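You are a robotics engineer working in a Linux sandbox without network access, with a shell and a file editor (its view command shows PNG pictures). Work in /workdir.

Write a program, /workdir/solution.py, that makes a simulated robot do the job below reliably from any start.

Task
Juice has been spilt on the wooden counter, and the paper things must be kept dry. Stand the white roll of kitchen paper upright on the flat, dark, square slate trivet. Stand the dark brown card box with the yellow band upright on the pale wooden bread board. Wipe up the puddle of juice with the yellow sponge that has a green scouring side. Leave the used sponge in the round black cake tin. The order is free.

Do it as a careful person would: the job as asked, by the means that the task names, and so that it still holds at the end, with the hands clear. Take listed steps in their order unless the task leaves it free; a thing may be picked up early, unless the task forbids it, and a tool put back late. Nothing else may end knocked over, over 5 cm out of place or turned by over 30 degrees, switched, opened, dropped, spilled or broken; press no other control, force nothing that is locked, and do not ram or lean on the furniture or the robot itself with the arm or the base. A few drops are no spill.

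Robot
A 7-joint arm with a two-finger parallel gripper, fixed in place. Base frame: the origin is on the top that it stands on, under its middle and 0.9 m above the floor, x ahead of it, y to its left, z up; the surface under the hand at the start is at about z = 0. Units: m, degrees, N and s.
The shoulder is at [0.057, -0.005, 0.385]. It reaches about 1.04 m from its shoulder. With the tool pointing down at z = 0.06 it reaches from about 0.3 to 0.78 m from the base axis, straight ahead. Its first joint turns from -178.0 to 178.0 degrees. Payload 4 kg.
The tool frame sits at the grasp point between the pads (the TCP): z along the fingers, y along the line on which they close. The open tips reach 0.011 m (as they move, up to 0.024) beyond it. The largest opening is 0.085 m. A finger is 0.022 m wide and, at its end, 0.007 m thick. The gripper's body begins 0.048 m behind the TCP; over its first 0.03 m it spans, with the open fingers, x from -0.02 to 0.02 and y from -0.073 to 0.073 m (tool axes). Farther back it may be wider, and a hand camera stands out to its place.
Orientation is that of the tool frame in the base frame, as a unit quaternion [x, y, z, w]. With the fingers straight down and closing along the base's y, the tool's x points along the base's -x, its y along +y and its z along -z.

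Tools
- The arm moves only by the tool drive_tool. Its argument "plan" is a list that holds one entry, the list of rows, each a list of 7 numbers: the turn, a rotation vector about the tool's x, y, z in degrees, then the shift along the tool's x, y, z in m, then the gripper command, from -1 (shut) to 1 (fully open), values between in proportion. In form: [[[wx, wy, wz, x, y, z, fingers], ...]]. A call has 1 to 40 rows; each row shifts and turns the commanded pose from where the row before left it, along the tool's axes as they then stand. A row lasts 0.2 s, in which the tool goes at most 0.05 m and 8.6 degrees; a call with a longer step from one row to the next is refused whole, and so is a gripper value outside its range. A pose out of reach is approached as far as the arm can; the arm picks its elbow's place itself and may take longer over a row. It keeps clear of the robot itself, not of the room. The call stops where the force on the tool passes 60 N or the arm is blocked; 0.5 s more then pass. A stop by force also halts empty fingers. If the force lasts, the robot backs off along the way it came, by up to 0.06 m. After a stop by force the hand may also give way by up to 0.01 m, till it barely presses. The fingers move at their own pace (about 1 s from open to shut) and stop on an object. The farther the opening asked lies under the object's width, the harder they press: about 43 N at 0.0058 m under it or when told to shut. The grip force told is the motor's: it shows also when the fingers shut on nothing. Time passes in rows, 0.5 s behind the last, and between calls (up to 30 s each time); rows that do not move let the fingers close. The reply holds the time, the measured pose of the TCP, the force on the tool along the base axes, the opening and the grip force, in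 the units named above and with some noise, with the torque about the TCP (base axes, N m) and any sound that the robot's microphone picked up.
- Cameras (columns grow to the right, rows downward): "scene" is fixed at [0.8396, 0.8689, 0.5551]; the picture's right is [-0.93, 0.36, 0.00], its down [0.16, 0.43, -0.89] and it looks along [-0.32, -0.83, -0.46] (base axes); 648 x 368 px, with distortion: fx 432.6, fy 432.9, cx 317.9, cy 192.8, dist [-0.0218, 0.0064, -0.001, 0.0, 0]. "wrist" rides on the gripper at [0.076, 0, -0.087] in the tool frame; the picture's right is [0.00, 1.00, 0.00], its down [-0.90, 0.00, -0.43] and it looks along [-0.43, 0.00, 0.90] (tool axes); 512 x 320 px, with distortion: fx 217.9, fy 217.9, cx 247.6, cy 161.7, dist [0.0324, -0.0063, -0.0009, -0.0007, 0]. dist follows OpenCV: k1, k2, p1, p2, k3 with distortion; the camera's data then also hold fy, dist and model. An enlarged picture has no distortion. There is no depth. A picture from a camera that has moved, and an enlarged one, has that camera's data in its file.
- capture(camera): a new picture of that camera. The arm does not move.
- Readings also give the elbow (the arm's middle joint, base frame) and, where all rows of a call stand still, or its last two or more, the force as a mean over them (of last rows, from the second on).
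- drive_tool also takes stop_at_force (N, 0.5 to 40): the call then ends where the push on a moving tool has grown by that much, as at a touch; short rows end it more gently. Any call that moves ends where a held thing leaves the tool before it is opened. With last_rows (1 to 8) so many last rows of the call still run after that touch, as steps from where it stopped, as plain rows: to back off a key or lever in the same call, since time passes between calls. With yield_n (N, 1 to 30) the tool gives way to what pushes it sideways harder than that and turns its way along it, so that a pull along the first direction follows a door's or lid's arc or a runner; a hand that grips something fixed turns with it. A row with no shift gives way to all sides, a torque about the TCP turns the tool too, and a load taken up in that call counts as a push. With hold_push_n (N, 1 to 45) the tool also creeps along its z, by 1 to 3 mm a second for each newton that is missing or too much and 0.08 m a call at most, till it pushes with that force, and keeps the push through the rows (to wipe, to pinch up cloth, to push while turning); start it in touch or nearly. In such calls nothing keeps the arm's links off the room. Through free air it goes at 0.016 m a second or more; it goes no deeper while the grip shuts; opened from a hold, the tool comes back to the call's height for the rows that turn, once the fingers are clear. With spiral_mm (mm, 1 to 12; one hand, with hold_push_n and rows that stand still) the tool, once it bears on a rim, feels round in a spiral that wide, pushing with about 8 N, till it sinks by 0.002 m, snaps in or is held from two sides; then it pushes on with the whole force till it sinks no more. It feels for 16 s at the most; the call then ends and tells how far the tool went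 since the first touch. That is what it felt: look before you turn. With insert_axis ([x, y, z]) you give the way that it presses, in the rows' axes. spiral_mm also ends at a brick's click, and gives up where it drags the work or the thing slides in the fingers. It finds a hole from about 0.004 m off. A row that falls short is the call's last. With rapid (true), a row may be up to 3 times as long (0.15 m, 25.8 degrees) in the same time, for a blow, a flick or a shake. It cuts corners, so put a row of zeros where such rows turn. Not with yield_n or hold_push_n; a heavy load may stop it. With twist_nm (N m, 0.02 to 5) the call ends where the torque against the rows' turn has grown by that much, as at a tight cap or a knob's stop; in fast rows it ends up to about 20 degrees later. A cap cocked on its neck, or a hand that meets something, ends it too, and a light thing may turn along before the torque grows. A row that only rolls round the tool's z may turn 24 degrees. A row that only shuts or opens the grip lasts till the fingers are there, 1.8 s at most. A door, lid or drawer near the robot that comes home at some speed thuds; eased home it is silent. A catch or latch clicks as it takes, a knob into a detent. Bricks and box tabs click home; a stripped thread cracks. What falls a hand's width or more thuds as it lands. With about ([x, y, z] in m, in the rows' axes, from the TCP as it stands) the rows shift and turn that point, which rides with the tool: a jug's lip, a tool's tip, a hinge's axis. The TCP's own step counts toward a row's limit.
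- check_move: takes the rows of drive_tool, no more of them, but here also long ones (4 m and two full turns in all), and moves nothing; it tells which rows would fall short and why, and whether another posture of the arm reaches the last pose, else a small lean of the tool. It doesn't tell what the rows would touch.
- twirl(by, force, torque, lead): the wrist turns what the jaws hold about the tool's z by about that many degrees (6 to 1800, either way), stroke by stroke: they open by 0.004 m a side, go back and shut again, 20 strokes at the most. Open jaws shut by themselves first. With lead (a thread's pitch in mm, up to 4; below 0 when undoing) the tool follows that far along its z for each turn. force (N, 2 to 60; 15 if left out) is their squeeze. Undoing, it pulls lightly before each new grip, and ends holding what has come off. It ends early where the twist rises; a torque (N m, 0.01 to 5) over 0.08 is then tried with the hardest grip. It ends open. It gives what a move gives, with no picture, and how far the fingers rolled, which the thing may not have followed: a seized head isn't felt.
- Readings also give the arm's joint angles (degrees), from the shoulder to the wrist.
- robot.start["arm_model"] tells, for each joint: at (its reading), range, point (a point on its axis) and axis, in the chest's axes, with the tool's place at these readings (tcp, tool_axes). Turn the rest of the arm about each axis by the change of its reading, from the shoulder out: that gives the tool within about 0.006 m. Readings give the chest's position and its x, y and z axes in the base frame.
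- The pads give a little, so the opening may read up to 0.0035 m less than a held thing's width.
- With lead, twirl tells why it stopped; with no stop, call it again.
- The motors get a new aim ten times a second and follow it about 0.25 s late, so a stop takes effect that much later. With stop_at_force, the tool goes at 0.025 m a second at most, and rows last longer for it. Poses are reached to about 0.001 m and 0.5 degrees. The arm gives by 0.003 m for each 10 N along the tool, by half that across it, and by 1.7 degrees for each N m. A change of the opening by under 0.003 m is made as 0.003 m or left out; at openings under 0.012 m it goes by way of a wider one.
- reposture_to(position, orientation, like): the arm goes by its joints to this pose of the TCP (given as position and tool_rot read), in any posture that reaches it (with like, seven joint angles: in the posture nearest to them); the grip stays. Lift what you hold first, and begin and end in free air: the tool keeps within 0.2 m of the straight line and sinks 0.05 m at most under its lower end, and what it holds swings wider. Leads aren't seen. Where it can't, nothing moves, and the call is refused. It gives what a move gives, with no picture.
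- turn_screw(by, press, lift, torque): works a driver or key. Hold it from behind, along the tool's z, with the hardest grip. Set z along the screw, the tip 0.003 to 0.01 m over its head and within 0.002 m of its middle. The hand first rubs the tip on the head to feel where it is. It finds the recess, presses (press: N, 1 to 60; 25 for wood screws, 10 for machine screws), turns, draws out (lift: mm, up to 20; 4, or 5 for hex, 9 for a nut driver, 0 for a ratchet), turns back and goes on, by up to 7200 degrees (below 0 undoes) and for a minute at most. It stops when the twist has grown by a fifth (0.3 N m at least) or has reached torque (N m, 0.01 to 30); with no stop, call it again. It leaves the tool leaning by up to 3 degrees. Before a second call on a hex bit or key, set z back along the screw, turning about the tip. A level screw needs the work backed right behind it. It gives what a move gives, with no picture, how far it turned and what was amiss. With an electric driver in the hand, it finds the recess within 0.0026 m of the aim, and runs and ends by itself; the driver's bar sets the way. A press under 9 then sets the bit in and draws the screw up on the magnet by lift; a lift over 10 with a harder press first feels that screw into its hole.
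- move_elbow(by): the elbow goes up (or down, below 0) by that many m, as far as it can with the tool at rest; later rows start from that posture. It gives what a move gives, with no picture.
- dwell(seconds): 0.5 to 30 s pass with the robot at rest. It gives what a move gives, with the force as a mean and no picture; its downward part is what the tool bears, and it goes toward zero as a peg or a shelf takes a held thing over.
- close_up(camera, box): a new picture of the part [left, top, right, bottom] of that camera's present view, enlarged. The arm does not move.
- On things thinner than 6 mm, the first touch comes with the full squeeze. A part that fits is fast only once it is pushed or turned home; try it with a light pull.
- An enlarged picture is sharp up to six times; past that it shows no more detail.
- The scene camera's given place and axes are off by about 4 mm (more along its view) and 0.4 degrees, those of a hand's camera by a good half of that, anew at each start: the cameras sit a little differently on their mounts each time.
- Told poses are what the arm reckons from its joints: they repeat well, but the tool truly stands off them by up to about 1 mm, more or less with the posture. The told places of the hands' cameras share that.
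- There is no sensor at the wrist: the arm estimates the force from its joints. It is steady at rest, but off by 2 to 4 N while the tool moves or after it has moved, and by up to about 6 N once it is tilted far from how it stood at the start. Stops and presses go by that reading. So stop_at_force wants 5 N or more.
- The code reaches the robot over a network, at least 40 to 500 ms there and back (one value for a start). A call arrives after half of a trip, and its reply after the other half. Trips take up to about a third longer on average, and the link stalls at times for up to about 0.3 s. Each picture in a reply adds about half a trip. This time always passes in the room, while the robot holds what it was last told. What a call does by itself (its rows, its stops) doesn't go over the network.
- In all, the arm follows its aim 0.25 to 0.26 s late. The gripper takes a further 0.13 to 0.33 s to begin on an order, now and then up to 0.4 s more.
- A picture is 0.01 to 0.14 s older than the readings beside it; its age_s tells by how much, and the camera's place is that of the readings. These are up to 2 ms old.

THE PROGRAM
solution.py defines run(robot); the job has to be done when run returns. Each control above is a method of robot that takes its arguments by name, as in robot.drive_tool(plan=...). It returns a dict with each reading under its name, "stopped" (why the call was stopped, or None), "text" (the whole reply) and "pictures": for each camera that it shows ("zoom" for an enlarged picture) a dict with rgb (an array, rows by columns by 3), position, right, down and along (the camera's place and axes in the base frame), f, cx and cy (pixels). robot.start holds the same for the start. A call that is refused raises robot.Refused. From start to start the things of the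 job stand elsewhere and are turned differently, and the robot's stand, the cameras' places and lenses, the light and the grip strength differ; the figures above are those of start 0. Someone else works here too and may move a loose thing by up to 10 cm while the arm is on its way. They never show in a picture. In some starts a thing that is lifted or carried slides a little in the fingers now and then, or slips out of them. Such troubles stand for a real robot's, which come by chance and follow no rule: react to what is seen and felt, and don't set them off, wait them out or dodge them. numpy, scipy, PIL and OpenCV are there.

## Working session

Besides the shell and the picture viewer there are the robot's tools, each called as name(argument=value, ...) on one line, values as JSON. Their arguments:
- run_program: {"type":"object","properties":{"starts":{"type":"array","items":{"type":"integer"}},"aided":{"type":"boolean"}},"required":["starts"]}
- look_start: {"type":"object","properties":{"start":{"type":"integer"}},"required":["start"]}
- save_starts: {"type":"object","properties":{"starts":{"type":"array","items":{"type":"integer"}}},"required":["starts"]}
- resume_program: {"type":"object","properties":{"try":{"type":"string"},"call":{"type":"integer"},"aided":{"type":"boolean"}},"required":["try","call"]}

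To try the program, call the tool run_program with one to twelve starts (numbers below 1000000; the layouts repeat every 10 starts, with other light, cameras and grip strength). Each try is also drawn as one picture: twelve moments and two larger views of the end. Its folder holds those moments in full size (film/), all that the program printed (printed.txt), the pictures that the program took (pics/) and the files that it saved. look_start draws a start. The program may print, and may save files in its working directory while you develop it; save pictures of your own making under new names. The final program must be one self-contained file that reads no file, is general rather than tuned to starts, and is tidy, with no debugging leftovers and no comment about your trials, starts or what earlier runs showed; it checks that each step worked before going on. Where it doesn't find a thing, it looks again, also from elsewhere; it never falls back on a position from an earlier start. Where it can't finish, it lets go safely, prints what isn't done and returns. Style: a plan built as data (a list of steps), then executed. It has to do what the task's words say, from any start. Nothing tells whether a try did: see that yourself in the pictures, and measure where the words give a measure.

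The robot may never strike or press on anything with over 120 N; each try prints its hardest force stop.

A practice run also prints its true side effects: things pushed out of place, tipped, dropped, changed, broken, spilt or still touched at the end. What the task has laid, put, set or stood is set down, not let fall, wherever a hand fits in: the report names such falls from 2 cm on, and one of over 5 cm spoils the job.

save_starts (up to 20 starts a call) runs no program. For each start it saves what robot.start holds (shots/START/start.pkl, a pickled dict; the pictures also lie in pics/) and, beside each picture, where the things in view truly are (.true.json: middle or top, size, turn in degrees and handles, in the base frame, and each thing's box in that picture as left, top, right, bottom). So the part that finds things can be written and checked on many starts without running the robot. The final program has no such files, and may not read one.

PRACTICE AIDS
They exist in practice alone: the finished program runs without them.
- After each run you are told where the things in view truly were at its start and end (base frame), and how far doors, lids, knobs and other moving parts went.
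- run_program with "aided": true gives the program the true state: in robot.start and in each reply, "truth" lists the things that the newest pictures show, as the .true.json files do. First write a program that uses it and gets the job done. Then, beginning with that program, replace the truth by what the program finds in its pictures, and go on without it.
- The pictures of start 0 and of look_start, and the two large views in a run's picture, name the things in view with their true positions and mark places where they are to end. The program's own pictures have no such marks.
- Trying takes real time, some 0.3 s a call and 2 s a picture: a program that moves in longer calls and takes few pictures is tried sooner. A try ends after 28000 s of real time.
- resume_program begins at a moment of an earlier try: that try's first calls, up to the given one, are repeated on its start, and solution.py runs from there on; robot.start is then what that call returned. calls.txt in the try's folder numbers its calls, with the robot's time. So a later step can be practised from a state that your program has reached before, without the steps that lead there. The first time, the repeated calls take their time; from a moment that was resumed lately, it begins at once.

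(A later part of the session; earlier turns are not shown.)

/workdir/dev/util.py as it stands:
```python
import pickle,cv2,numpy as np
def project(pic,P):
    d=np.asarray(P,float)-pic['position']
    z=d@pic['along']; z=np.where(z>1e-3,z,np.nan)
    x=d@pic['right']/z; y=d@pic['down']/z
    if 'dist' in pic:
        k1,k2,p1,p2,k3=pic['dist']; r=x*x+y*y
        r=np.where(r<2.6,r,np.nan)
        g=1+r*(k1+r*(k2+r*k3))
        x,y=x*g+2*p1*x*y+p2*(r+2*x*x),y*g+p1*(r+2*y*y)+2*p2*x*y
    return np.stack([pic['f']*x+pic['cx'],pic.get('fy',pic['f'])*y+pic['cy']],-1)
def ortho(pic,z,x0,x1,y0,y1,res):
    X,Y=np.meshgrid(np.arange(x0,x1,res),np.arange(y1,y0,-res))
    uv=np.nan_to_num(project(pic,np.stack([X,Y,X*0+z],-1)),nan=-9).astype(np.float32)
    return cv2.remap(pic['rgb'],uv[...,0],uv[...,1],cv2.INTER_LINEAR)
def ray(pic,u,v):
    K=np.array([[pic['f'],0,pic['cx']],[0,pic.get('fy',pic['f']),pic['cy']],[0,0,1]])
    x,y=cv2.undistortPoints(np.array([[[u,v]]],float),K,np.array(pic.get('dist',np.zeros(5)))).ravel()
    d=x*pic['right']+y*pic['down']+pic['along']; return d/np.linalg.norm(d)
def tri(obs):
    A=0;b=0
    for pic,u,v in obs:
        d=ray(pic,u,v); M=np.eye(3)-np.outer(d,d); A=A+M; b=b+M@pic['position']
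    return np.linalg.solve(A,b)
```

```bash
cd /workdir; sed -n 860,1300p dev/src.py; cat dev/tail.py; cat dev/build.sh
```

```text
            raise NoWay(f'the place for the {name} is out of reach')
        things = self.world.things
        thing = things[name]

        def leads_on(option, state):
            before = dict(things)
            things[name] = Load(name, option.grip).standing(option.poses[1], 0.0)
            found = self.choose_grasp(name, task, (state[0], self.arm.upright(state[0])))
            things.clear()
            things.update(before)
            return found

        return Task(lambda load: self.settings_aside(load, thing.xy, min(suited)[1]), leads_on=leads_on)

    def awkwardness(self, pose):
        """The camera is best kept on the room's side, a tilted tool in line with the arm, and the elbow bent."""
        from_room = nearest_angle(pose[3], bearing(self.world.counter.normal)) - bearing(self.world.counter.normal)
        from_arm = pose[3] - bearing(pose[:2] - ARM_AXIS)
        wrist = np.r_[pose[:2], pose[2]] + WRIST[0, 2] * np.r_[heading(pose[3]) * np.sin(np.radians(pose[4])), -np.cos(np.radians(pose[4]))]
        stretch = max(0.0, np.linalg.norm(wrist - SHOULDER) - 0.70)
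        return 0.001 * abs(from_room) + 0.0005 * abs(from_arm) + 0.0001 * abs(from_arm * pose[4]) + 20 * stretch

    def grasps(self, name, grips):
        """Hover, grasp and lift, for each of the grips and each way round."""
        thing = self.world.thing(name)
        yaws = np.arange(-240, 240, 15.0) if thing.round else thing.yaw + 180.0 * np.arange(-2, 3)
        for grip, yaw in product(grips, yaws):
            pose = grip.pose(thing.at(thing.xy, yaw))
            lift = self.lift(pose, thing.z)
            poses = np.array([raised(pose, HANDLING[name].standoff + LOOK_HEIGHT), pose, lift])
            yield Option(grip.cost + self.awkwardness(pose), poses, grip)

    def lift(self, pose, foot):
        return raised(pose, CARRY_HEIGHT + max(0.0, 0.006 - foot))

    def setting(self, load, thing, cost, over=0.0):
        """Hover, set down and withdraw, so that the load comes to stand like the thing."""
        pose = load.grip.pose(thing)
        poses = [raised(pose, over + CARRY_HEIGHT - 0.004), pose, raised(pose, over + HANDLING[load.name].standoff)]
        return Option(cost + self.awkwardness(pose), np.array(poses), load.grip)

    def settings_on(self, load, name):
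        """Ways to stand the load wholly on or in a support, near its middle."""
        support, shape = self.world.thing(name), KINDS[load.name].shape
        offsets = grid(np.arange(-8, 9), np.arange(-3, 4)).reshape(-1, 2) * 0.01
        spots = support.xy + turned(offsets, support.yaw)
        for yaw in bearing(support.xy - ARM_AXIS) + np.arange(-150, 151, 15.0):
            margins = -support.sideways(spots[:, None] + shape.at((0, 0), yaw).skin()[:, :2]).max(1)
            for spot, margin in zip(spots[margins > 0.008], margins[margins > 0.008]):
                cost = 10 * np.linalg.norm(spot - support.xy) + 20 * max(0.0, 0.03 - margin)
                yield self.setting(load, shape.at(spot, yaw, support.floor), cost, over=support.top - support.floor)

    def settings_aside(self, load, near, next_grip=None):
        """Ways to stand the load on the bare counter near a place, where it can be taken again with the next grip."""
        shape, counter = KINDS[load.name].shape, self.world.counter
        spots = self.world.cells[::2, :-8:2].reshape(-1, 2)
        things = [shape.at(spot, bearing(spot - ARM_AXIS), 0.0) for spot in spots]
        poses = np.array([(next_grip or load.grip).pose(thing) for thing in things])
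        gaps = self.clearance(poses, HANDLING[load.name].opening, load._replace(grip=next_grip or load.grip))
        for thing, gap, good in zip(things, gaps, strain(poses) + strain(poses - np.c_[0.015 * heading(poses[:, 3]), np.zeros((len(poses), 3))]) == 0):
            if good and gap > 0.01:
                yield self.setting(load, thing, np.linalg.norm(thing.xy - near) + 15 * max(0.0, self.ROOMY - gap))

    def wipes(self, load):
        """Hover, then strokes to and fro across the juice with the sponge's long side leading.

        The sponge overshoots the juice at the ends and at the sides, by less where room is short.
        """
        shape, juice = KINDS[load.name].shape, self.world.juice
        yaws = bearing(juice.mean(0) - ARM_AXIS) + np.arange(-150, 151, 15.0)
        overshoots = ((0.05, 0.018, 0.0), (0.025, 0.01, 0.7), (0.008, 0.004, 1.4), (-0.012, -0.008, 3.0))
        for (at_ends, at_sides, cost), yaw, way in product(overshoots, yaws, (1, -1)):
            local = turned(juice, -yaw)
            middle, half = (local.max(0) + local.min(0)) / 2, np.ptp(local, axis=0) / 2
            spread = max(0.0, half[0] + at_sides - shape.length / 2)
            stroke = max(0.012, half[1] + at_ends - shape.width / 2)
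            lanes = np.linspace(-spread, spread, 2 + int(spread / 0.02))
            corners = [(lane, way * (-1) ** index * end * stroke) for index, lane in enumerate(lanes) for end in (-1, 1)]
            poses = [load.grip.pose(shape.at(turned(middle + corner, yaw), yaw, 0.0)) for corner in corners]
            poses = np.array([raised(poses[0], 0.035), *poses, raised(poses[-1], 0.035)])
            yield Option(cost + self.awkwardness(poses[1]), poses, load.grip)

    def viewpoints(self, load):
        """Poses from which the hand camera sees the place of the spill past the load."""
        xy = self.world.fine_cells[self.world.spill].mean(0)
        for yaw in bearing(xy - ARM_AXIS) + np.arange(-150, 151, 15.0):
            pose = np.r_[xy, 0.0, yaw, load.grip.tilt]
            pose[:3] -= attitude(pose).apply([0.076, 0, 0.29])
            yield Option(self.awkwardness(pose), pose[None])


# ---------------------------------------------------------------- doing

# Views of the counter, as (along it, out from the wall, height, turn from facing the room, tilt).
# The second round is for what the first one misses.
SURVEYS = (((0.39, 0.31, 0.45, 0, 6), (0.36, 0.17, 0.43, 0, 0), (0.55, 0.17, 0.42, 0, 0), (0.58, 0.32, 0.43, 0, 6), (0.74, 0.39, 0.40, -80, 35)),
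           ((0.57, 0.43, 0.42, 0, 0), (0.47, 0.24, 0.49, 0, 0), (0.40, 0.43, 0.45, 0, 0), (0.30, 0.40, 0.29, 0, 0)))


class Job:
    """The robot's skills."""

    def __init__(self, robot):
        self.arm = Arm(robot)
        self.load = None
        self.sag_at_grasp = 0.0
        self.last_view = None
        self.dropped = set()
        self.has_wiped = False
        self.world = self.planner = None

    def view(self, picture=None, past_load=True):
        """A view from the hand camera, with the fingers and what they hold blanked out."""
        picture, state = picture or self.arm.photograph(), self.arm.state
        hulls = finger_hulls(self.arm.opening) + ([self.load.points(0.005)] if self.load and past_load else [])
        return View(picture, [Rotation.from_quat(state['tool_rot']).apply(hull) + state['position'] for hull in hulls])

    def get_bearings(self):
        """Rises, finds the wall, swings clear of it, takes up a good posture and looks over the counter."""
        arm = self.arm
        views = [View(arm.robot.start['pictures']['scene'])]
        arm.go([raised(arm.pose, max(0.0, 0.46 - arm.pose[2]))])
        views.append(self.view())
        counter, pose = find_counter(views), arm.pose
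        side = np.sign(turned(pose[:2] - ARM_AXIS, 90) @ counter.normal)
        swing = [pose]
        while counter.from_wall(swing[-1]) < 0.28 and len(swing) < 15:
            swing.append(np.r_[ARM_AXIS + turned(swing[-1][:2] - ARM_AXIS, 5 * side), pose[2], swing[-1][3] + 5 * side, pose[4]])
        arm.go(swing)
        arm.straighten(np.r_[swing[-1][:3], bearing(counter.normal), 0.0])
        views = []
        for spot in SURVEYS[0]:
            arm.go([self.survey_pose(counter, *spot)])
            views.append(self.view())
            counter = find_counter(views)
        self.world = World(views)
        self.planner = Planner(arm, self.world)
        self.take_in(views)

    @staticmethod
    def survey_pose(counter, along, out, z, turn, tilt):
        return np.r_[counter.point(along, out), z, bearing(counter.normal) + turn, tilt]

    def take_in(self, views):
        for name in KINDS:
            self.world.locate(name, views)
        for name in HANDLING:
            thing = self.world.things.get(name)
            if thing and thing.z != self.world.foot_at(thing.xy):
                self.world.locate(name, views)
        self.world.map_clutter(views)
        self.world.map_juice(views)

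    def survey(self):
        """Looks over the whole counter with an empty hand, and from further places if something is missing."""
        arm, views = self.arm, []
        for spots in SURVEYS:
            poses = [self.survey_pose(self.world.counter, *spot) for spot in spots]
            if np.linalg.norm(poses[-1][:2] - arm.pose[:2]) < np.linalg.norm(poses[0][:2] - arm.pose[:2]):
                poses.reverse()
            options = [Option(10.0 * rank, pose[None]) for rank, pose in enumerate(poses)]
            while choice := self.planner.choose(options, arm.opening):
                visited, way = choice
                options = [option for option in options if option is not visited]
                arm.go(way)
                if abs(arm.joints[2]) > np.radians(10) and arm.pose[2] > 0.38:
                    arm.straighten(way[-1])
                if arm.aim != FULL_OPENING:
                    arm.grip(FULL_OPENING)
                views.append(self.view())
            self.take_in(views or [self.view()])
            if len(self.world.things) == len(KINDS) and self.world.spill is not None:
                break

    def look(self, view, target=None):
        """Follows the things in a view; tells whether they are all still where they were."""
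        before = dict(self.world.things)
        for name in before:
            if not self.world.follow(name, view) and name == target:
                raise Trouble(f'the {name} is no longer where it was')
        return all(thing.shift_from(before[name]) < 0.015 for name, thing in self.world.things.items())

    def holds(self, name):
        return self.load is not None and self.load.name == name

    def feels_load(self):
        return self.arm.opening > HANDLING[self.load.name].widths[0] and self.arm.state['grip_force'] > 2

    def check_hold(self):
        if not self.feels_load() or self.arm.opening > HANDLING[self.load.name].widths[1]:
            raise Trouble(f'the {self.load.name} is not properly in the fingers')

    def sag(self, picture):
        pose = self.arm.pose
        thing = self.load.standing(pose, pose[2] - self.load.grip.up)
        return self.world.sag(self.load.name, thing, self.view(picture, past_load=False))

    def check_slide(self, picture):
        """A load that has slid far down in the fingers has to be taken anew."""
        name, grip = self.load
        slide = self.sag(picture) - self.sag_at_grasp if HANDLING[name].deep else 0.0
        if slide > 0.013:
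            self.load = Load(name, grip._replace(up=grip.up + slide))
            raise Trouble(f'the {name} has slid in the fingers')

    def carry(self, task, support=None):
        """Takes the load to the best of the task's options, leg by leg, and plans anew where something has moved."""
        for _ in range(5):
            option, way = needed(self.planner.choose(task.options(self.load), self.arm.opening, self.load,
                                                     task.touching, leads_on=task.leads_on))
            if len(way) > 2 and np.array_equal(way[-1, :2], way[-2, :2]):
                way = way[:-1]
            poses = subdivide([self.arm.pose, *way], 0.02, 7)
            for leg in np.array_split(poses, int(np.ceil(len(poses) / 7))):
                self.arm.go(leg, 0.02, 4.0, stop_at_force=10)
                self.check_hold()
                picture = self.arm.photograph()
                if np.linalg.norm(leg[-1, :2] - way[-1, :2]) > 0.01:
                    self.check_slide(picture)
                self.last_view = self.view(picture)
                if not self.look(self.last_view, support):
                    break
            else:
                return option
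        raise Trouble('things keep moving')

    def pick(self, name, task):
        """Takes a thing with a grip that suits the task."""
        arm, handling = self.arm, HANDLING[name]
        self.free_hand()
        arm.grip(handling.opening)
        for _ in range(5):
            option, way = needed(self.planner.choose_grasp(name, task))
            arm.go(way)
            if self.look(self.view(), name):
                break
        else:
            raise Trouble('things keep moving')
        thing, yaw = self.world.thing(name), option.poses[0, 3]
        grasp = option.grip.pose(thing.at(thing.xy, yaw if thing.round else nearest_angle(thing.yaw, yaw, 180)))
        arm.go([raised(grasp, handling.standoff)], step=0.02)
        arm.go([grasp], step=0.005, stop_at_force=8)
        arm.grip(handling.squeeze)
        self.load = Load(name, option.grip)
        del self.world.things[name]
        self.check_hold()
        if handling.deep:
            self.sag_at_grasp = self.sag(arm.photograph())
        arm.go([self.planner.lift(grasp, thing.z)], step=0.008)
        self.check_hold()
        if handling.deep:
            self.check_slide(arm.photograph())

    def place(self, task, support=None):
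        """Carries the load to the best of the task's settings and sets it down."""
        pose, (name, grip) = self.carry(task, support).poses[1], self.load
        self.lower(pose[2])
        if self.arm.pose[2] - pose[2] > (0.042 if HANDLING[name].deep else 0.026):
            raise Trouble(f'the {name} has met something on its way down')
        self.let_go()
        self.dropped.discard(name)

    def lower(self, z):
        """Goes straight down till the load touches, which it should at the given height of the tool."""
        self.arm.move([np.r_[self.arm.pose[:2], z - 0.008, self.arm.pose[3:]]], step=0.004, stop_at_force=6)
        debug('touch', self.arm.pose)

    def let_go(self):
        """Opens the fingers and lifts them off the load."""
        arm, pose, load = self.arm, self.arm.pose, self.load
        handling = HANDLING[load.name]
        if handling.sink:
            arm.grip(arm.opening + 0.01)
            arm.aim = handling.opening
            arm.move([raised(pose, -handling.sink)], step=0.002)
        arm.grip(handling.opening)
        self.world.things[load.name] = load.standing(pose, self.world.foot_at(load.standing(pose, 0.0).xy))
        self.load = None
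        arm.move([raised(pose, handling.standoff)], step=0.01)

    def stand_on(self, name, support):
        """Puts a thing on or in a support; if no one grip suits both places, it is first stood where one does."""
        touching = () if self.world.thing(support).hollow else (support,)
        task = Task(lambda load: self.planner.settings_on(load, support), touching)
        if not self.holds(name):
            try:
                self.pick(name, task)
            except NoWay:
                staging = self.planner.staging(name, task)
                self.pick(name, staging)
                self.place(staging)
                self.survey()
                self.pick(name, task)
        self.place(task, support)
        self.survey()

    def wipe(self):
        """Wipes across the juice with the sponge, looks, and goes over what is left."""
        arm, world = self.arm, self.world
        if world.spill is None:
            raise Trouble('no puddle is to be seen')
        if not self.holds('sponge'):
            self.pick('sponge', Task(self.planner.wipes))
        for _ in range(4):
            _, *strokes, _ = self.carry(Task(self.planner.wipes)).poses
            self.lower(strokes[0][2] - 0.004)
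            stopped = arm.move([raised(pose, arm.pose[2] - pose[2]) for pose in strokes[1:]], step=0.012, hold_push_n=8)
            debug('wiped', arm.pose, arm.state['contact_force'])
            self.has_wiped = True
            if stopped:
                raise Trouble(f'the wiping was stopped: {stopped}')
            arm.move([raised(arm.pose, 0.04)], step=0.01)
            self.carry(Task(self.planner.viewpoints))
            world.map_juice([self.last_view])
            if self.is_dry():
                return

    def is_dry(self):
        return self.world.spill is not None and self.world.wet.sum() * World.JUICE_CELL ** 2 < 1e-4

    def stands_on(self, name, support):
        things = self.world.things
        if name in self.dropped or name not in things or support not in things:
            return False
        return things[support].sideways(things[name].skin()).max() < 0.006

    def free_hand(self):
        """Stands whatever is held on a dry and free spot nearby or, failing that, where it is."""
        if self.load and self.feels_load():
            here = self.load.standing(self.arm.pose, 0.0)
            try:
                if self.planner.clearance(self.load.grip.pose(here)[None], self.arm.opening, self.load)[0] < 0.005:
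                    self.place(Task(lambda load: self.planner.settings_aside(load, here.xy)))
            except Trouble as trouble:
                print(f'  Trouble: {trouble}')
        if self.load:
            if self.feels_load():
                self.lower(self.load.grip.up)
            else:
                self.dropped.add(self.load.name)
            self.let_go()

    def recover(self):
        """Lets go safely, rises and looks over the counter anew."""
        self.free_hand()
        if self.arm.pose[2] < 0.3:
            self.arm.move([raised(self.arm.pose, 0.05)], step=0.01)
        self.survey()


class Step(NamedTuple):
    title: str
    act: Callable
    is_done: Callable
    arguments: tuple = ()
    is_due: Callable = lambda job: True


PLAN = [
    Step('stand the kitchen roll on the trivet', Job.stand_on, Job.stands_on, ('roll', 'trivet')),
    Step('stand the box on the bread board', Job.stand_on, Job.stands_on, ('box', 'board')),
    Step('wipe up the juice with the sponge', Job.wipe, Job.is_dry),
    Step('leave the sponge in the cake tin', Job.stand_on, Job.stands_on, ('sponge', 'tin'), lambda job: job.has_wiped),
]
ROUNDS, TRIES = 3, 2


def run(robot):
    job = Job(robot)
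    try:
        job.get_bearings()
        for _, step, _ in product(range(ROUNDS), PLAN, range(TRIES)):
            if step.is_done(job, *step.arguments) or not step.is_due(job):
                continue
            print(f'Now: {step.title}')
            try:
                step.act(job, *step.arguments)
            except (Trouble, robot.Refused) as trouble:
                print(f'  Trouble: {trouble}')
                job.recover()
        job.free_hand()
    except (Trouble, robot.Refused) as trouble:
        print(f'Stopped: {trouble}')
    undone = [step.title for step in PLAN if job.world is None or not step.is_done(job, *step.arguments)]
    print('Not done: ' + '; '.join(undone) if undone else 'All done.')


def debug(*what):
    pass


# ======== development only
import pickle, time
np.set_printoptions(precision=3, suppress=True, linewidth=200)
REC = dict(views=[], juice=[], calls=[])
import builtins
LOG = []
def print(*a):
    LOG.append(' '.join(map(str, a)))
    if not LOG[-1].startswith(('   ', '  #', 'Now')): builtins.print(*a)
def debug(*what):
    if what[0] == 'juice':
        REC['juice'].append((len(REC['views']), what[1].astype(np.float16), what[2])); return
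    if what[0] == 'locate':
        f = what[3]; print('    locate %s %.2f (%.2f)' % (*what[1:3], what[4]), None if f is None else np.array([f.x, f.y, f.z, f.yaw])); return
    print('   ', *[str(w).replace('\n', '') for w in what])
class Spy:
    def __init__(s, robot): s.r = robot; s.start = robot.start; s.Refused = robot.Refused; s.n = 0; s.last = robot.start
    def __getattr__(s, name):
        def call(**kw):
            t = getattr(s.r, name)(**kw); s.n += 1
            if name != 'capture':
                REC['calls'].append((name, kw, {k: s.last[k] for k in ('position', 'tool_rot', 'joint angles')}, {k: t[k] for k in ('position', 'tool_rot', 'joint angles', 'stopped')})); s.last = t
                extra = [l for l in t['text'].split('\n') if l.split(':')[0] not in ('clock', 'position', 'tool_rot', 'contact_force', 'mean force', 'torque', 'opening', 'grip_force', 'joint angles', 'elbow', 'chest position', 'chest axes', 'truth') and 'joints allow' not in l]
                print('  #%d %s t=%.0f' % (s.n, name[:5], t['clock']), t['position'], t['joint angles'], 'F', t['contact_force'], 'op', t['opening'], t['grip_force'], (t['stopped'] or '')[:70], ' '.join(l for l in extra if l != t['stopped'])[:200])
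            else:
                print('  #%d picture %d' % (s.n, len(REC['views'])), [(x['name'][-5:], x['centre'], x.get('yaw'), x.get('tilt')) for x in t.get('truth', []) if x['name'] in ('kitchen roll', 'chicory box', 'sponge')])
                REC['views'].append(dict(name=str(len(REC['views'])), pic=t['pictures']['wrist'], truth=t.get('truth'), load=(JOB[0].load and (JOB[0].load.name, tuple(JOB[0].load.grip))),
                                         st={k: v for k, v in s.last.items() if k not in ('pictures', 'truth')}))
            return t
        return call
JOB = []
_init = Job.__init__
def _init2(self, robot): _init(self, robot); JOB.append(self)
Job.__init__ = _init2
_run = run
def run(robot):
    t = time.process_time()
    try:
        _run(Spy(robot))
    finally:
        print('cpu %.0f' % (time.process_time() - t))
        open('log.txt', 'w').write('\n'.join(LOG))
        pickle.dump(REC, open('survey.pkl', 'wb'))
cd /workdir; cat dev/src.py dev/tail.py > solution.py; python -c "import solution"
```

```bash
cd /workdir; cat dev/fake.py; cat /tmp/fake1.txt | cut -c1-220
```

```text
"""offline planner test: kinematic robot, true world"""
import sys,time,pickle; sys.path.insert(0,'dev')
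import numpy as np, src as S, truth as TR
from scipy.spatial.transform import Rotation as Rot
np.set_printoptions(precision=3,suppress=True,linewidth=200)
TOAST={0:0.811,1:0.911,3:0.911,4:0.861,6:0.911,7:1.011,9:0.961,2:1.011,5:1.011,8:0.911}
class Robot:
    class Refused(Exception): pass
    def __init__(s,l):
        s.start=pickle.load(open(f'shots/{l}/start.pkl','rb')); s.k=S.Arm(s); s.q=np.radians(s.start['joint angles']); s.p=np.array(s.start['position']); s.R=Rot.from_quat(s.start['tool_rot']); s.op=0.085; s.log=[]; s.rows=0; s.width=0
    def st(s,stopped=None): return {'position':s.p.tolist(),'tool_rot':s.R.as_quat().tolist(),'joint angles':np.degrees(s.q).tolist(),'opening':s.op,'stopped':stopped,'contact_force':[0,0,0],'grip_force':20 if s.width and s.op==s.width else 0}
    def drive_tool(s,plan,**kw):
        rows=plan[0]; assert 0<len(rows)<=40
        if kw.get('stop_at_force')==6: rows=rows[:-2]
        for r in rows:
            assert np.linalg.norm(r[:3])<=8.6 and np.linalg.norm(r[3:6])<=.05,r
            s.p=s.p+s.R.apply(r[3:6]); s.R=s.R*Rot.from_rotvec(r[:3],degrees=True); y,pt,_=s.R.as_euler('ZYX',degrees=True)
            q=s.k.inverse(s.q,np.r_[s.p,y,-pt]); assert q is not None,('unreach',s.p); s.q=q; s.log.append(np.degrees(q)); s.rows+=1
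            w=(r[6]+1)*0.0425; s.op=max(w,s.width) if w<0.046 else w
        return s.st()
    def capture(s,camera): return {'pictures':{'wrist':None}}
    def reposture_to(s,position,orientation,like):
        s.p=np.array(position); s.R=Rot.from_quat(orientation); s.q=np.radians(like); return s.st()
def scene(l,rng,jit):
    T=TR.layout(l); a,d=TR.WALL[l]; n=S.heading(a+90.); w=S.World.__new__(S.World); w.counter=S.Counter(n,-d,0.535-d)
    w.cells,w.fine_cells=w.counter.cells(.01),w.counter.cells(.003); w.things={k:S.KINDS[k].shape.at(T[k][:2],T[k][2]) for k in S.KINDS}
    pc=w.things['roll'].xy+0.14*n; w.spill=np.linalg.norm(w.fine_cells-pc,axis=-1)<0.042; w.wet=w.spill.copy()
    to=S.Prism(.33,.17,.19).at(S.heading(a*1.)*TOAST[l]+n*(0.179-d),a); w.clutter=S.cKDTree(w.cells[to.sideways(w.cells)<-0.01])
    for k in jit:
        for _ in range(300):
            t=w.things[k]; c=t.at(t.xy+S.heading(rng.uniform(0,360))*rng.uniform(.03,.1),t.yaw+(rng.uniform(0,180) if k in('box','sponge') else rng.uniform(-15,15))); P=c.skin()
            if w.distance(P,(k,)).min()>.012 and w.counter.from_wall(P).max()<.535+.03*(k=='board') and c.sideways(w.juice).min()>0.02 and all(c.sideways(o.skin()).min()>.012 for m,o in w.things.items() if m!=k) and np.linalg.norm(c.xy-S.ARM_AXIS)>.26: w.things[k]=c; break
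    return w
def trial(l,seed,jit,verbose=False):
    rng=np.random.default_rng(seed); r=Robot(l); w=scene(l,rng,jit); ev=[]
    S.debug=(lambda *a: print('   ',*[str(x).replace('\n','') for x in a])) if verbose else (lambda *a:None)
    S.print=lambda m: (ev.append(m) if not m.startswith('Now') else None, verbose and print(m))
    class J(S.Job):
        def view(s,*a,**k): return None
        def sag(s,p): return 0.0
        def take_in(s,v): pass
        def look(s,v,target=None): return True
        def get_bearings(s):
            s.world=w; s.planner=S.Planner(s.arm,w); s.arm.straighten(s.survey_pose(w.counter,*S.SURVEYS[0][-1])); w.map_juice=lambda v: w.wet.fill(False)
        def pick(s,name,*a):
            r.width={'roll':.03,'box':.045,'sponge':.047}[name]; base.pick(s,name,*a); ev.append('%s%d'%(name[0],s.load.grip.tilt))
        def let_go(s):
            r.width=0; base.let_go(s)
    base=JOB; S.Job=J; S.PLAN=[p._replace(act=getattr(J,p.act.__name__)) for p in PLAN]
    t=time.time()
    if verbose: print({k:(v.xy.round(3),round(v.yaw)) for k,v in w.things.items()})
    S.run(r); L=np.array(r.log); T=w.things
    off=[round(np.linalg.norm(T[a].xy-T[b].xy)*1000) if a in T else None for a,b in(('roll','trivet'),('box','board'),('sponge','tin'))]
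    print(l,seed,' '.join(e[:60] for e in ev),off,'q2min %.0f q3 %.0f q5 %.0f q7 %.0f'%(L[:,1].min(),*np.abs(L[:,[2,4,6]]).max(0)),'rows',r.rows,'%.0fs'%(time.time()-t),flush=True)
JOB,PLAN=S.Job,S.PLAN
if __name__=='__main__':
    if sys.argv[1]=='base':
        for l in range(10): trial(l,0,[])
    elif sys.argv[1]=='one': trial(int(sys.argv[2]),int(sys.argv[3]),list(S.KINDS) if int(sys.argv[3]) else [],True)
    else:
        for seed in range(int(sys.argv[1]),int(sys.argv[2])):
            for l in range(10): trial(l,seed,list(S.KINDS))
0 1 r0 b0 s0 All done. [0, 73, 0] q2min 8 q3 43 q5 47 q7 108 rows 514 4s
1 1 r0 b0 b20 s0 All done. [0, 0, 0] q2min 6 q3 44 q5 56 q7 144 rows 675 7s
2 1 r0 b0 b48 s12 All done. [0, 0, 0] q2min 6 q3 43 q5 42 q7 118 rows 707 6s
3 1 r0 b0 b48 s0 All done. [0, 0, 0] q2min 7 q3 45 q5 50 q7 122 rows 674 9s
4 1 r0 b0 b20 s0 All done. [0, 0, 0] q2min 8 q3 44 q5 52 q7 108 rows 603 6s
5 1   Trouble: there is no clear way within reach   Trouble: there is no clear way within reach   Trouble: there is no clear way within reach   Trouble: there is no clear way within reach s0   Trouble: there is no clear 
6 1 r0 b0 b20 s0 All done. [0, 0, 0] q2min 7 q3 36 q5 27 q7 115 rows 623 6s
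7 1 r0 b0 b48 s0 All done. [0, 51, 0] q2min 6 q3 25 q5 27 q7 122 rows 650 6s
8 1 r0 b0 b48 s0 All done. [0, 20, 0] q2min 8 q3 27 q5 23 q7 102 rows 601 7s
9 1 r0 b0 b35 s0 All done. [0, 0, 0] q2min 8 q3 26 q5 25 q7 117 rows 618 6s
0 2 r0 b0 b20 s0 All done. [0, 0, 0] q2min 6 q3 27 q5 24 q7 108 rows 592 6s
1 2 r0 b20 s0 All done. [0, 30, 0] q2min 7 q3 28 q5 26 q7 142 rows 494 3s
2 2 r0 b35 s0 All done. [0, 41, 0] q2min 7 q3 42 q5 64 q7 159 rows 569 3s
3 2 r0 b20 s0 All done. [0, 0, 0] q2min 6 q3 44 q5 37 q7 122 rows 602 4s
4 2 r0 b0 s0 All done. [0, 50, 0] q2min 7 q3 45 q5 64 q7 110 rows 526 5s
5 2   Trouble: there is no clear way within reach   Trouble: there is no clear way within reach   Trouble: there is no clear way within reach   Trouble: there is no clear way within reach s0   Trouble: there is no clear 
6 2 r0 b0 b20 s0 All done. [0, 0, 0] q2min 7 q3 31 q5 25 q7 115 rows 654 11s
7 2 r0 b0 b48 s0 All done. [0, 50, 0] q2min 7 q3 45 q5 41 q7 122 rows 729 18s
8 2 r0 b20 s0 All done. [0, 61, 0] q2min 7 q3 44 q5 28 q7 102 rows 494 4s
9 2 r0 b0 b48 s0 All done. [0, 0, 0] q2min 8 q3 44 q5 57 q7 116 rows 663 8s
0 3 r0 b0 b20 s0 All done. [0, 0, 0] q2min 6 q3 28 q5 24 q7 108 rows 621 6s
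1 3 r0 b35 s0 All done. [0, 20, 0] q2min 8 q3 40 q5 51 q7 138 rows 558 4s
2 3 r0   Trouble: there is no clear way within reach   Trouble: there is no clear way within reach s0 b0 b35 All done. [0, 0, 0] q2min 9 q3 40 q5 26 q7 123 rows 697 23s
3 3 r0 b0 b35 s0 All done. [0, 0, 0] q2min 6 q3 43 q5 45 q7 122 rows 677 17s
4 3 r0 b0 b35 s0 All done. [0, 0, 0] q2min 7 q3 28 q5 24 q7 116 rows 584 8s
5 3 r0 b0 b48 s0 All done. [0, 0, 0] q2min 6 q3 23 q5 25 q7 118 rows 742 7s
6 3 r0 b0 b20 s0 All done. [0, 0, 0] q2min 6 q3 40 q5 30 q7 115 rows 624 6s
7 3 r0 b0 b48 s0 All done. [0, 60, 0] q2min 7 q3 28 q5 40 q7 122 rows 652 6s
8 3 r0 b0 b48 s0 All done. [0, 0, 0] q2min 7 q3 45 q5 37 q7 114 rows 639 9s
9 3 r0   Trouble: there is no clear way within reach   Trouble: there is no clear way within reach s0   Trouble: there is no clear way within reach   Trouble: there is no clear way within reach   Trouble: there is no cle
0 4 r0 b0   Trouble: there is no clear way within reach   Trouble: there is no clear way within reach   Trouble: there is no clear way within reach   Trouble: there is no clear way within reach   Trouble: there is no cle
1 4 r0 b20   Trouble: there is no clear way within reach   Trouble: there is no clear way within reach   Trouble: there is no clear way within reach   Trouble: there is no clear way within reach   Trouble: there is no cl
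2 4 r0 b0 b48 s0 All done. [0, 0, 0] q2min 6 q3 39 q5 60 q7 118 rows 677 6s
3 4 r0 b0 b20 s0 All done. [0, 0, 0] q2min 8 q3 27 q5 36 q7 130 rows 652 6s
4 4 r0 b0 s0 All done. [0, 50, 0] q2min 7 q3 29 q5 38 q7 126 rows 491 3s
5 4 r0 b0 b35 s0 All done. [0, 61, 0] q2min 6 q3 43 q5 37 q7 140 rows 700 8s
6 4 r0 b0 b20 s0 All done. [0, 10, 0] q2min 7 q3 26 q5 35 q7 140 rows 641 6s
7 4 r0 b0 b48 s0 All done. [0, 60, 0] q2min 11 q3 24 q5 26 q7 122 rows 644 6s
8 4 r0 b20 s0 All done. [0, 71, 0] q2min 8 q3 37 q5 23 q7 115 rows 477 4s
9 4 r0   Trouble: there is no clear way within reach   Trouble: there is no clear way within reach s0   Trouble: there is no clear way within reach   Trouble: there is no clear way within reach   Trouble: there is no cle
0 5 r0 b0 b20 s0 All done. [0, 0, 0] q2min 8 q3 44 q5 60 q7 108 rows 637 7s
1 5 r0 b0 b35 s0 All done. [0, 10, 0] q2min 8 q3 42 q5 28 q7 129 rows 628 10s
2 5 r0 b35 s0 All done. [0, 40, 0] q2min 7 q3 45 q5 25 q7 139 rows 531 3s
3 5 r0 b0 b35 s0 All done. [0, 0, 0] q2min 7 q3 34 q5 28 q7 134 rows 655 9s
4 5 r0 b0 s0 All done. [0, 63, 0] q2min 7 q3 31 q5 24 q7 116 rows 473 3s
5 5 r0 b0 b48 s0 All done. [14, 0, 0] q2min 7 q3 37 q5 31 q7 150 rows 762 7s
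6 5 r0 b0 b20 s0 All done. [0, 10, 0] q2min 6 q3 36 q5 27 q7 115 rows 609 6s
7 5 r0 b0 b35 s0 All done. [0, 0, 0] q2min 8 q3 22 q5 26 q7 122 rows 657 6s
8 5 r0 b0 b48 s0 All done. [0, 20, 0] q2min 6 q3 44 q5 56 q7 102 rows 565 8s
9 5 r0 b20 s0 All done. [0, 60, 0] q2min 7 q3 29 q5 25 q7 140 rows 494 4s
0 6 r0 b0 s0 All done. [0, 10, 0] q2min 7 q3 43 q5 52 q7 108 rows 519 4s
1 6 r0 b20 s0 All done. [0, 10, 0] q2min 8 q3 31 q5 26 q7 132 rows 473 3s
2 6 r0 b0 b20 s0 All done. [0, 81, 0] q2min 8 q3 42 q5 32 q7 140 rows 663 12s
3 6 r0 b0 b35 s0 All done. [0, 0, 0] q2min 6 q3 44 q5 56 q7 122 rows 629 10s
4 6 r0 b20 s0 All done. [0, 0, 0] q2min 6 q3 36 q5 32 q7 119 rows 496 4s
5 6 r0 b0 b48 s0 All done. [0, 20, 0] q2min 7 q3 23 q5 25 q7 134 rows 737 8s
6 6 r0 b0 b20 s0 All done. [0, 10, 0] q2min 9 q3 32 q5 41 q7 138 rows 636 8s
7 6 r0 b0 b48 s0 All done. [0, 61, 0] q2min 8 q3 24 q5 26 q7 122 rows 645 7s
8 6 r0 b0 b48 s0 All done. [0, 32, 0] q2min 6 q3 44 q5 48 q7 102 rows 616 8s
9 6 r0 b20 b48 s0 All done. [0, 0, 0] q2min 10 q3 42 q5 25 q7 115 rows 617 6s
```

```bash
cd /workdir; cat dev/bench.py; cat dev/mv.py; cat dev/ends.py; ls runs | tail -15; ls runs/015_start45; cat runs/015_start45/printed.txt | cut -c1-250
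```

```text
"""first survey of each run: score at the true place, best score elsewhere, error"""
import sys,pickle,time; sys.path.insert(0,'dev')
import numpy as np, src as S, truth as TR
from slide import mkview
np.set_printoptions(precision=3,suppress=True,linewidth=200)
def first(d):
    V=pickle.load(open(d+'/survey.pkl','rb'))['views']; return [mkview(v) for v in V[1:6]]
if __name__=='__main__':
  for d in sys.argv[1:]:
    views=first(d); w=S.World(views); T=TR.layout(int(d.split('start')[1])); out=[]
    for k in S.KINDS:
        m,spots=w.matcher(k,views); m.expected=0.85; t=np.array([T[k][0],T[k][1],T[k][2]])
        st,f=m.fit(t); spots=spots[np.linalg.norm(spots-S.ARM_AXIS,axis=1)<S.KINDS[k].farthest]
        so,o=m.search(spots); sf,ff=m.search(spots[np.linalg.norm(spots-t[:2],axis=1)>0.09])
        if ff is not None and np.linalg.norm(ff.xy-t[:2])<0.025: sf=0
        e=np.linalg.norm(o.xy-t[:2])*1000
        out.append('%s %.2f/%.2f %2.0f%s'%(k,st,sf,e,'!' if e>12 else ' ')); w.things[k]=f
    print(d[-11:].rjust(11),' '.join(out),flush=True)
import pickle,cv2,numpy as np,sys
ims=[]
for a in sys.argv[1:]:
    if not a.isdigit(): D=pickle.load(open(a+'/survey.pkl','rb')); r=a; continue
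    v=D['views'][int(a)]; c=cv2.resize(v['pic']['rgb'][:,:,::-1],(640,400)); cv2.putText(c,r[-10:]+' '+a,(5,395),0,0.6,(0,255,0),1); ims.append(c)
while len(ims)%3: ims.append(ims[0]*0)
cv2.imwrite('dev/a.png',np.vstack([np.hstack(ims[i:i+3]) for i in range(0,len(ims),3)]))
"""before/after strip for each run: first survey view and the same view of the last survey"""
import pickle,cv2,numpy as np,sys
ims=[]
for d in sys.argv[1:]:
    V=pickle.load(open(d+'/survey.pkl','rb'))['views']
    def near(ref,c): return min(c,key=lambda v:np.linalg.norm(np.array(v['st']['position'])-ref['st']['position']))
    for v in (V[4],near(V[4],V[-5:]),near(V[1],V[-5:])):
        c=cv2.resize(v['pic']['rgb'][:,:,::-1],(320,200),interpolation=cv2.INTER_AREA); cv2.putText(c,d.split('/')[-1]+' '+v['name'],(3,195),0,0.4,(0,255,0),1); ims.append(c)
while len(ims)%6: ims.append(ims[0]*0)
cv2.imwrite('dev/a.png',np.vstack([np.hstack(ims[i:i+6]) for i in range(0,len(ims),6)]))
014_start16
014_start17
014_start18
014_start2
014_start9
015_start40
015_start41
015_start42
015_start43
015_start44
015_start45
015_start46
015_start47
015_start48
015_start49
calls.txt
film
film.png
log.txt
pics
printed.txt
solution.py
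survey.pkl
  Trouble: there is no clear way within reach
All done.
cpu 43
```

```bash
cd /workdir; for a in "5 1" "5 2" "9 3"; do echo "== $a"; python dev/fake.py one $a 2>&1 | cut -c1-260 | head -14; done
```

```text
== 5 1
{'roll': (array([0.609, 0.487]), -39), 'box': (array([0.559, 0.219]), 164), 'tin': (array([0.395, 0.096]), 140), 'sponge': (array([0.234, 0.252]), 248), 'board': (array([0.675, 0.751]), -131), 'trivet': (array([0.666, 0.323]), 133)}
Now: stand the kitchen roll on the trivet
  Trouble: there is no clear way within reach
    choose 5 0.0 [ 0.545  0.561  0.4   55.    35.   ] None [[ 0.545  0.561  0.4   55.    35.   ] [ 0.545  0.561  0.4   55.    35.   ] [ 0.545  0.561  0.4   55.    35.   ] [ 0.545  0.561  0.4   55.    35.   ]]
    choose 4 10.0 [  0.482   0.398   0.43  135.      6.   ] None [[  0.545   0.561   0.4    55.     35.   ] [  0.514   0.48    0.415  95.     20.5  ] [  0.482   0.398   0.43  135.      6.   ] [  0.482   0.398   0.43  135.      6.   ]]
    choose 3 20.0 [  0.567   0.271   0.42  135.      0.   ] None [[  0.482   0.398   0.43  135.      6.   ] [  0.524   0.335   0.425 135.      3.   ] [  0.567   0.271   0.42  135.      0.   ] [  0.567   0.271   0.42  135.      0.   ]]
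    choose 2 30.0 [  0.432   0.137   0.43  135.      0.   ] None [[  0.567   0.271   0.42  135.      0.   ] [  0.5     0.204   0.425 135.      0.   ] [  0.432   0.137   0.43  135.      0.   ] [  0.432   0.137   0.43  135.      0.   ]]
    choose 1 40.0 [  0.355   0.257   0.45  135.      6.   ] None [[  0.432   0.137   0.43  135.      0.   ] [  0.393   0.197   0.44  135.      3.   ] [  0.355   0.257   0.45  135.      6.   ] [  0.355   0.257   0.45  135.      6.   ]]
Now: stand the kitchen roll on the trivet
  Trouble: there is no clear way within reach
    choose 5 0.0 [  0.355   0.257   0.45  135.      6.   ] None [[  0.355   0.257   0.45  135.      6.   ] [  0.355   0.257   0.45  135.      6.   ] [  0.355   0.257   0.45  135.      6.   ] [  0.355   0.257   0.45  135.      6.   ]]
    choose 4 10.0 [  0.432   0.137   0.43  135.      0.   ] None [[  0.355   0.257   0.45  135.      6.   ] [  0.393   0.197   0.44  135.      3.   ] [  0.432   0.137   0.43  135.      0.   ] [  0.432   0.137   0.43  135.      0.   ]]
    choose 3 20.0 [  0.567   0.271   0.42  135.      0.   ] None [[  0.432   0.137   0.43  135.      0.   ] [  0.5     0.204   0.425 135.      0.   ] [  0.567   0.271   0.42  135.      0.   ] [  0.567   0.271   0.42  135.      0.   ]]
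    choose 2 30.0 [  0.482   0.398   0.43  135.      6.   ] None [[  0.567   0.271   0.42  135.      0.   ] [  0.524   0.335   0.425 135.      3.   ] [  0.482   0.398   0.43  135.      6.   ] [  0.482   0.398   0.43  135.      6.   ]]
== 5 2
{'roll': (array([0.608, 0.472]), -54), 'box': (array([0.538, 0.183]), 49), 'tin': (array([0.363, 0.141]), 125), 'sponge': (array([0.196, 0.324]), 288), 'board': (array([0.632, 0.741]), -136), 'trivet': (array([0.681, 0.316]), 133)}
Now: stand the kitchen roll on the trivet
  Trouble: there is no clear way within reach
    choose 5 0.0 [ 0.545  0.561  0.4   55.    35.   ] None [[ 0.545  0.561  0.4   55.    35.   ] [ 0.545  0.561  0.4   55.    35.   ] [ 0.545  0.561  0.4   55.    35.   ] [ 0.545  0.561  0.4   55.    35.   ]]
    choose 4 10.0 [  0.482   0.398   0.43  135.      6.   ] None [[  0.545   0.561   0.4    55.     35.   ] [  0.514   0.48    0.415  95.     20.5  ] [  0.482   0.398   0.43  135.      6.   ] [  0.482   0.398   0.43  135.      6.   ]]
    choose 3 20.0 [  0.567   0.271   0.42  135.      0.   ] None [[  0.482   0.398   0.43  135.      6.   ] [  0.524   0.335   0.425 135.      3.   ] [  0.567   0.271   0.42  135.      0.   ] [  0.567   0.271   0.42  135.      0.   ]]
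    choose 2 30.0 [  0.432   0.137   0.43  135.      0.   ] None [[  0.567   0.271   0.42  135.      0.   ] [  0.5     0.204   0.425 135.      0.   ] [  0.432   0.137   0.43  135.      0.   ] [  0.432   0.137   0.43  135.      0.   ]]
    choose 1 40.0 [  0.355   0.257   0.45  135.      6.   ] None [[  0.432   0.137   0.43  135.      0.   ] [  0.393   0.197   0.44  135.      3.   ] [  0.355   0.257   0.45  135.      6.   ] [  0.355   0.257   0.45  135.      6.   ]]
Now: stand the kitchen roll on the trivet
  Trouble: there is no clear way within reach
    choose 5 0.0 [  0.355   0.257   0.45  135.      6.   ] None [[  0.355   0.257   0.45  135.      6.   ] [  0.355   0.257   0.45  135.      6.   ] [  0.355   0.257   0.45  135.      6.   ] [  0.355   0.257   0.45  135.      6.   ]]
    choose 4 10.0 [  0.432   0.137   0.43  135.      0.   ] None [[  0.355   0.257   0.45  135.      6.   ] [  0.393   0.197   0.44  135.      3.   ] [  0.432   0.137   0.43  135.      0.   ] [  0.432   0.137   0.43  135.      0.   ]]
    choose 3 20.0 [  0.567   0.271   0.42  135.      0.   ] None [[  0.432   0.137   0.43  135.      0.   ] [  0.5     0.204   0.425 135.      0.   ] [  0.567   0.271   0.42  135.      0.   ] [  0.567   0.271   0.42  135.      0.   ]]
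    choose 2 30.0 [  0.482   0.398   0.43  135.      6.   ] None [[  0.567   0.271   0.42  135.      0.   ] [  0.524   0.335   0.425 135.      3.   ] [  0.482   0.398   0.43  135.      6.   ] [  0.482   0.398   0.43  135.      6.   ]]
== 9 3
{'roll': (array([ 0.67 , -0.013]), 15), 'box': (array([ 0.488, -0.263]), 199), 'tin': (array([ 0.292, -0.121]), 9), 'sponge': (array([0.447, 0.148]), 264), 'board': (array([1.02 , 0.096]), -186), 'trivet': (array([ 0.644, -0.194]), 185)}
Now: stand the kitchen roll on the trivet
    choose 42 0.1010389528012875 [ 0.707 -0.013  0.296 90.     0.   ] Grip(along=0, across=-0.037, up=0.262, tilt=0.0, cost=np.float64(0.05545778062570815)) [[ 0.8    0.061  0.4   10.    35.   ] [ 0.753  0.024  0.371 50.    17.5  ] [ 0.707 -0.013  0.342 90.   
    choose 200 0.05545778062570815 [ 0.681 -0.196  0.315 86.621  0.   ] Grip(along=0, across=-0.037, up=0.262, tilt=0.0, cost=0.0) [[ 0.707 -0.013  0.296 90.     0.   ] [ 0.694 -0.105  0.295 88.311  0.   ] [ 0.681 -0.196  0.294 86.621  0.   ] [ 0.681 -0.196  0
    choose 200 0.05545778062570815 [ 0.681 -0.196  0.315 86.621  0.   ] Grip(along=0, across=-0.037, up=0.262, tilt=0.0, cost=np.float64(0.05545778062570815)) [[ 0.707 -0.013  0.296 90.     0.   ] [ 0.694 -0.105  0.295 88.311  0.   ] [ 0.681 -0.196  0.294 86.6
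    touch [ 0.681 -0.196  0.27  86.621 -0.   ]
    choose 5 0.0 [ 0.8    0.061  0.4   10.    35.   ] None [[ 0.681 -0.196  0.335 86.621  0.   ] [ 0.741 -0.068  0.368 48.311 17.5  ] [ 0.8    0.061  0.4   10.    35.   ] [ 0.8    0.061  0.4   10.    35.   ]]
    choose 4 10.0 [ 0.64  -0.009  0.43  90.     6.   ] None [[ 0.8    0.061  0.4   10.    35.   ] [ 0.72   0.026  0.415 50.    20.5  ] [ 0.64  -0.009  0.43  90.     6.   ] [ 0.64  -0.009  0.43  90.     6.   ]]
    choose 3 20.0 [ 0.61  -0.159  0.42  90.     0.   ] None [[ 0.64  -0.009  0.43  90.     6.   ] [ 0.625 -0.084  0.425 90.     3.   ] [ 0.61  -0.159  0.42  90.     0.   ] [ 0.61  -0.159  0.42  90.     0.   ]]
    choose 2 30.0 [ 0.42  -0.159  0.43  90.     0.   ] None [[ 0.61  -0.159  0.42  90.     0.   ] [ 0.515 -0.159  0.425 90.     0.   ] [ 0.42  -0.159  0.43  90.     0.   ] [ 0.42  -0.159  0.43  90.     0.   ]]
    choose 1 40.0 [ 0.45  -0.019  0.45  90.     6.   ] None [[ 0.42  -0.159  0.43  90.     0.   ] [ 0.435 -0.089  0.44  90.     3.   ] [ 0.45  -0.019  0.45  90.     6.   ] [ 0.45  -0.019  0.45  90.     6.   ]]
Now: stand the box on the bread board
  Trouble: there is no clear way within reach
    choose 5 0.0 [ 0.45  -0.019  0.45  90.     6.   ] None [[ 0.45  -0.019  0.45  90.     6.   ] [ 0.45  -0.019  0.45  90.     6.   ] [ 0.45  -0.019  0.45  90.     6.   ] [ 0.45  -0.019  0.45  90.     6.   ]]
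```

```bash
cd /workdir; for a in "9 4" "0 4" "1 4"; do echo "== $a"; python dev/fake.py one $a 2>&1 | cut -c1-230 > /tmp/o.txt; head -1 /tmp/o.txt; grep -n -m1 -B7 Trouble /tmp/o.txt; done; cat dev/truth.py
```

```text
== 9 4
{'roll': (array([ 0.692, -0.06 ]), 20), 'box': (array([ 0.43, -0.27]), 207), 'tin': (array([ 0.365, -0.061]), 8), 'sponge': (array([0.471, 0.135]), 172), 'board': (array([0.905, 0.105]), -180), 'trivet': (array([ 0.593, -0.216]), 
6-    touch [ 0.556 -0.211  0.27  82.934 -0.   ]
7-    choose 5 0.0 [ 0.45  -0.019  0.45  90.     6.   ] None [[ 0.556 -0.211  0.335 82.934  0.   ] [ 0.503 -0.115  0.393 86.467  3.   ] [ 0.45  -0.019  0.45  90.     6.   ] [ 0.45  -0.019  0.45  90.     6.   ]]
8-    choose 4 10.0 [ 0.42  -0.159  0.43  90.     0.   ] None [[ 0.45  -0.019  0.45  90.     6.   ] [ 0.435 -0.089  0.44  90.     3.   ] [ 0.42  -0.159  0.43  90.     0.   ] [ 0.42  -0.159  0.43  90.     0.   ]]
9-    choose 3 20.0 [ 0.61  -0.159  0.42  90.     0.   ] None [[ 0.42  -0.159  0.43  90.     0.   ] [ 0.515 -0.159  0.425 90.     0.   ] [ 0.61  -0.159  0.42  90.     0.   ] [ 0.61  -0.159  0.42  90.     0.   ]]
10-    choose 2 30.0 [ 0.64  -0.009  0.43  90.     6.   ] None [[ 0.61  -0.159  0.42  90.     0.   ] [ 0.625 -0.084  0.425 90.     3.   ] [ 0.64  -0.009  0.43  90.     6.   ] [ 0.64  -0.009  0.43  90.     6.   ]]
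11-    choose 1 40.0 [ 0.8    0.061  0.4   10.    35.   ] None [[ 0.64  -0.009  0.43  90.     6.   ] [ 0.72   0.026  0.415 50.    20.5  ] [ 0.8    0.061  0.4   10.    35.   ] [ 0.8    0.061  0.4   10.    35.   ]]
12-Now: stand the box on the bread board
13:  Trouble: there is no clear way within reach
== 0 4
{'roll': (array([0.567, 0.035]), 176), 'box': (array([0.215, 0.215]), 191), 'tin': (array([ 0.304, -0.117]), -172), 'sponge': (array([0.336, 0.038]), 182), 'board': (array([0.741, 0.184]), 181), 'trivet': (array([ 0.52 , -0.136]),
16-    touch [ 0.731  0.184  0.147 15.149 -0.   ]
17-    choose 5 0.0 [ 0.8    0.111  0.4   10.    35.   ] None [[ 0.731  0.184  0.282 15.149  0.   ] [ 0.766  0.148  0.341 12.574 17.5  ] [ 0.8    0.111  0.4   10.    35.   ] [ 0.8    0.111  0.4   10.    35.   ]]
18-    choose 4 10.0 [ 0.64   0.041  0.43  90.     6.   ] None [[ 0.8    0.111  0.4   10.    35.   ] [ 0.72   0.076  0.415 50.    20.5  ] [ 0.64   0.041  0.43  90.     6.   ] [ 0.64   0.041  0.43  90.     6.   ]]
19-    choose 3 20.0 [ 0.61  -0.109  0.42  90.     0.   ] None [[ 0.64   0.041  0.43  90.     6.   ] [ 0.625 -0.034  0.425 90.     3.   ] [ 0.61  -0.109  0.42  90.     0.   ] [ 0.61  -0.109  0.42  90.     0.   ]]
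20-    choose 2 30.0 [ 0.42  -0.109  0.43  90.     0.   ] None [[ 0.61  -0.109  0.42  90.     0.   ] [ 0.515 -0.109  0.425 90.     0.   ] [ 0.42  -0.109  0.43  90.     0.   ] [ 0.42  -0.109  0.43  90.     0.   ]]
21-    choose 1 40.0 [ 0.45   0.031  0.45  90.     6.   ] None [[ 0.42  -0.109  0.43  90.     0.   ] [ 0.435 -0.039  0.44  90.     3.   ] [ 0.45   0.031  0.45  90.     6.   ] [ 0.45   0.031  0.45  90.     6.   ]]
22-Now: wipe up the juice with the sponge
23:  Trouble: there is no clear way within reach
== 1 4
{'roll': (array([ 0.635, -0.115]), -146), 'box': (array([ 0.473, -0.171]), 249), 'tin': (array([ 0.316, -0.074]), 8), 'sponge': (array([0.361, 0.07 ]), 173), 'board': (array([0.909, 0.048]), -166), 'trivet': (array([ 0.62, -0.27])
18-    touch [ 0.857  0.051  0.151  3.236 20.   ]
19-    choose 5 0.0 [ 0.8    0.011  0.4   10.    35.   ] None [[ 0.857  0.051  0.286  3.236 20.   ] [ 0.828  0.031  0.343  6.618 27.5  ] [ 0.8    0.011  0.4   10.    35.   ] [ 0.8    0.011  0.4   10.    35.   ]]
20-    choose 4 10.0 [ 0.64  -0.059  0.43  90.     6.   ] None [[ 0.8    0.011  0.4   10.    35.   ] [ 0.72  -0.024  0.415 50.    20.5  ] [ 0.64  -0.059  0.43  90.     6.   ] [ 0.64  -0.059  0.43  90.     6.   ]]
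21-    choose 3 20.0 [ 0.61  -0.209  0.42  90.     0.   ] None [[ 0.64  -0.059  0.43  90.     6.   ] [ 0.625 -0.134  0.425 90.     3.   ] [ 0.61  -0.209  0.42  90.     0.   ] [ 0.61  -0.209  0.42  90.     0.   ]]
22-    choose 2 30.0 [ 0.42  -0.209  0.43  90.     0.   ] None [[ 0.61  -0.209  0.42  90.     0.   ] [ 0.515 -0.209  0.425 90.     0.   ] [ 0.42  -0.209  0.43  90.     0.   ] [ 0.42  -0.209  0.43  90.     0.   ]]
23-    choose 1 40.0 [ 0.45  -0.069  0.45  90.     6.   ] None [[ 0.42  -0.209  0.43  90.     0.   ] [ 0.435 -0.139  0.44  90.     3.   ] [ 0.45  -0.069  0.45  90.     6.   ] [ 0.45  -0.069  0.45  90.     6.   ]]
24-Now: wipe up the juice with the sponge
25:  Trouble: there is no clear way within reach
import json,pickle,numpy as np,cv2
from util import *
NAMES={'kitchen roll':'roll','trivet':'trivet','chicory box':'box','bread board':'board','sponge':'sponge','cake tin':'tin'}
def conv(things):
    o={}
    for t in things:
        if t['name'] in NAMES:
            yaw=t.get('yaw')
            if 'corners' in t:
                c=np.array(t['corners'])[:,:2]; e=[c[1]-c[0],c[2]-c[1]]; e=max(e,key=np.linalg.norm); yaw=np.degrees(np.arctan2(e[1],e[0]))
            o[NAMES[t['name']]]=(t['centre'][0],t['centre'][1],yaw,t['centre'][2],t.get('tilt',0))
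    return o
def layout(l):
    T={}
    for s in range(l%10,40,10):
        for c in ['scene','wrist']:
            T.update(conv(json.load(open(f'/workdir/shots/{s}/pics/000_{c}.true.json'))['things']))
    return T
# wall angle, distance of the wall from the origin
WALL={0:(0,.279),1:(0,.379),2:(45,.379),3:(0,.379),4:(0,.279),5:(45,.379),6:(0,.329),7:(0,.379),8:(45,.279),9:(0,.329)}
```

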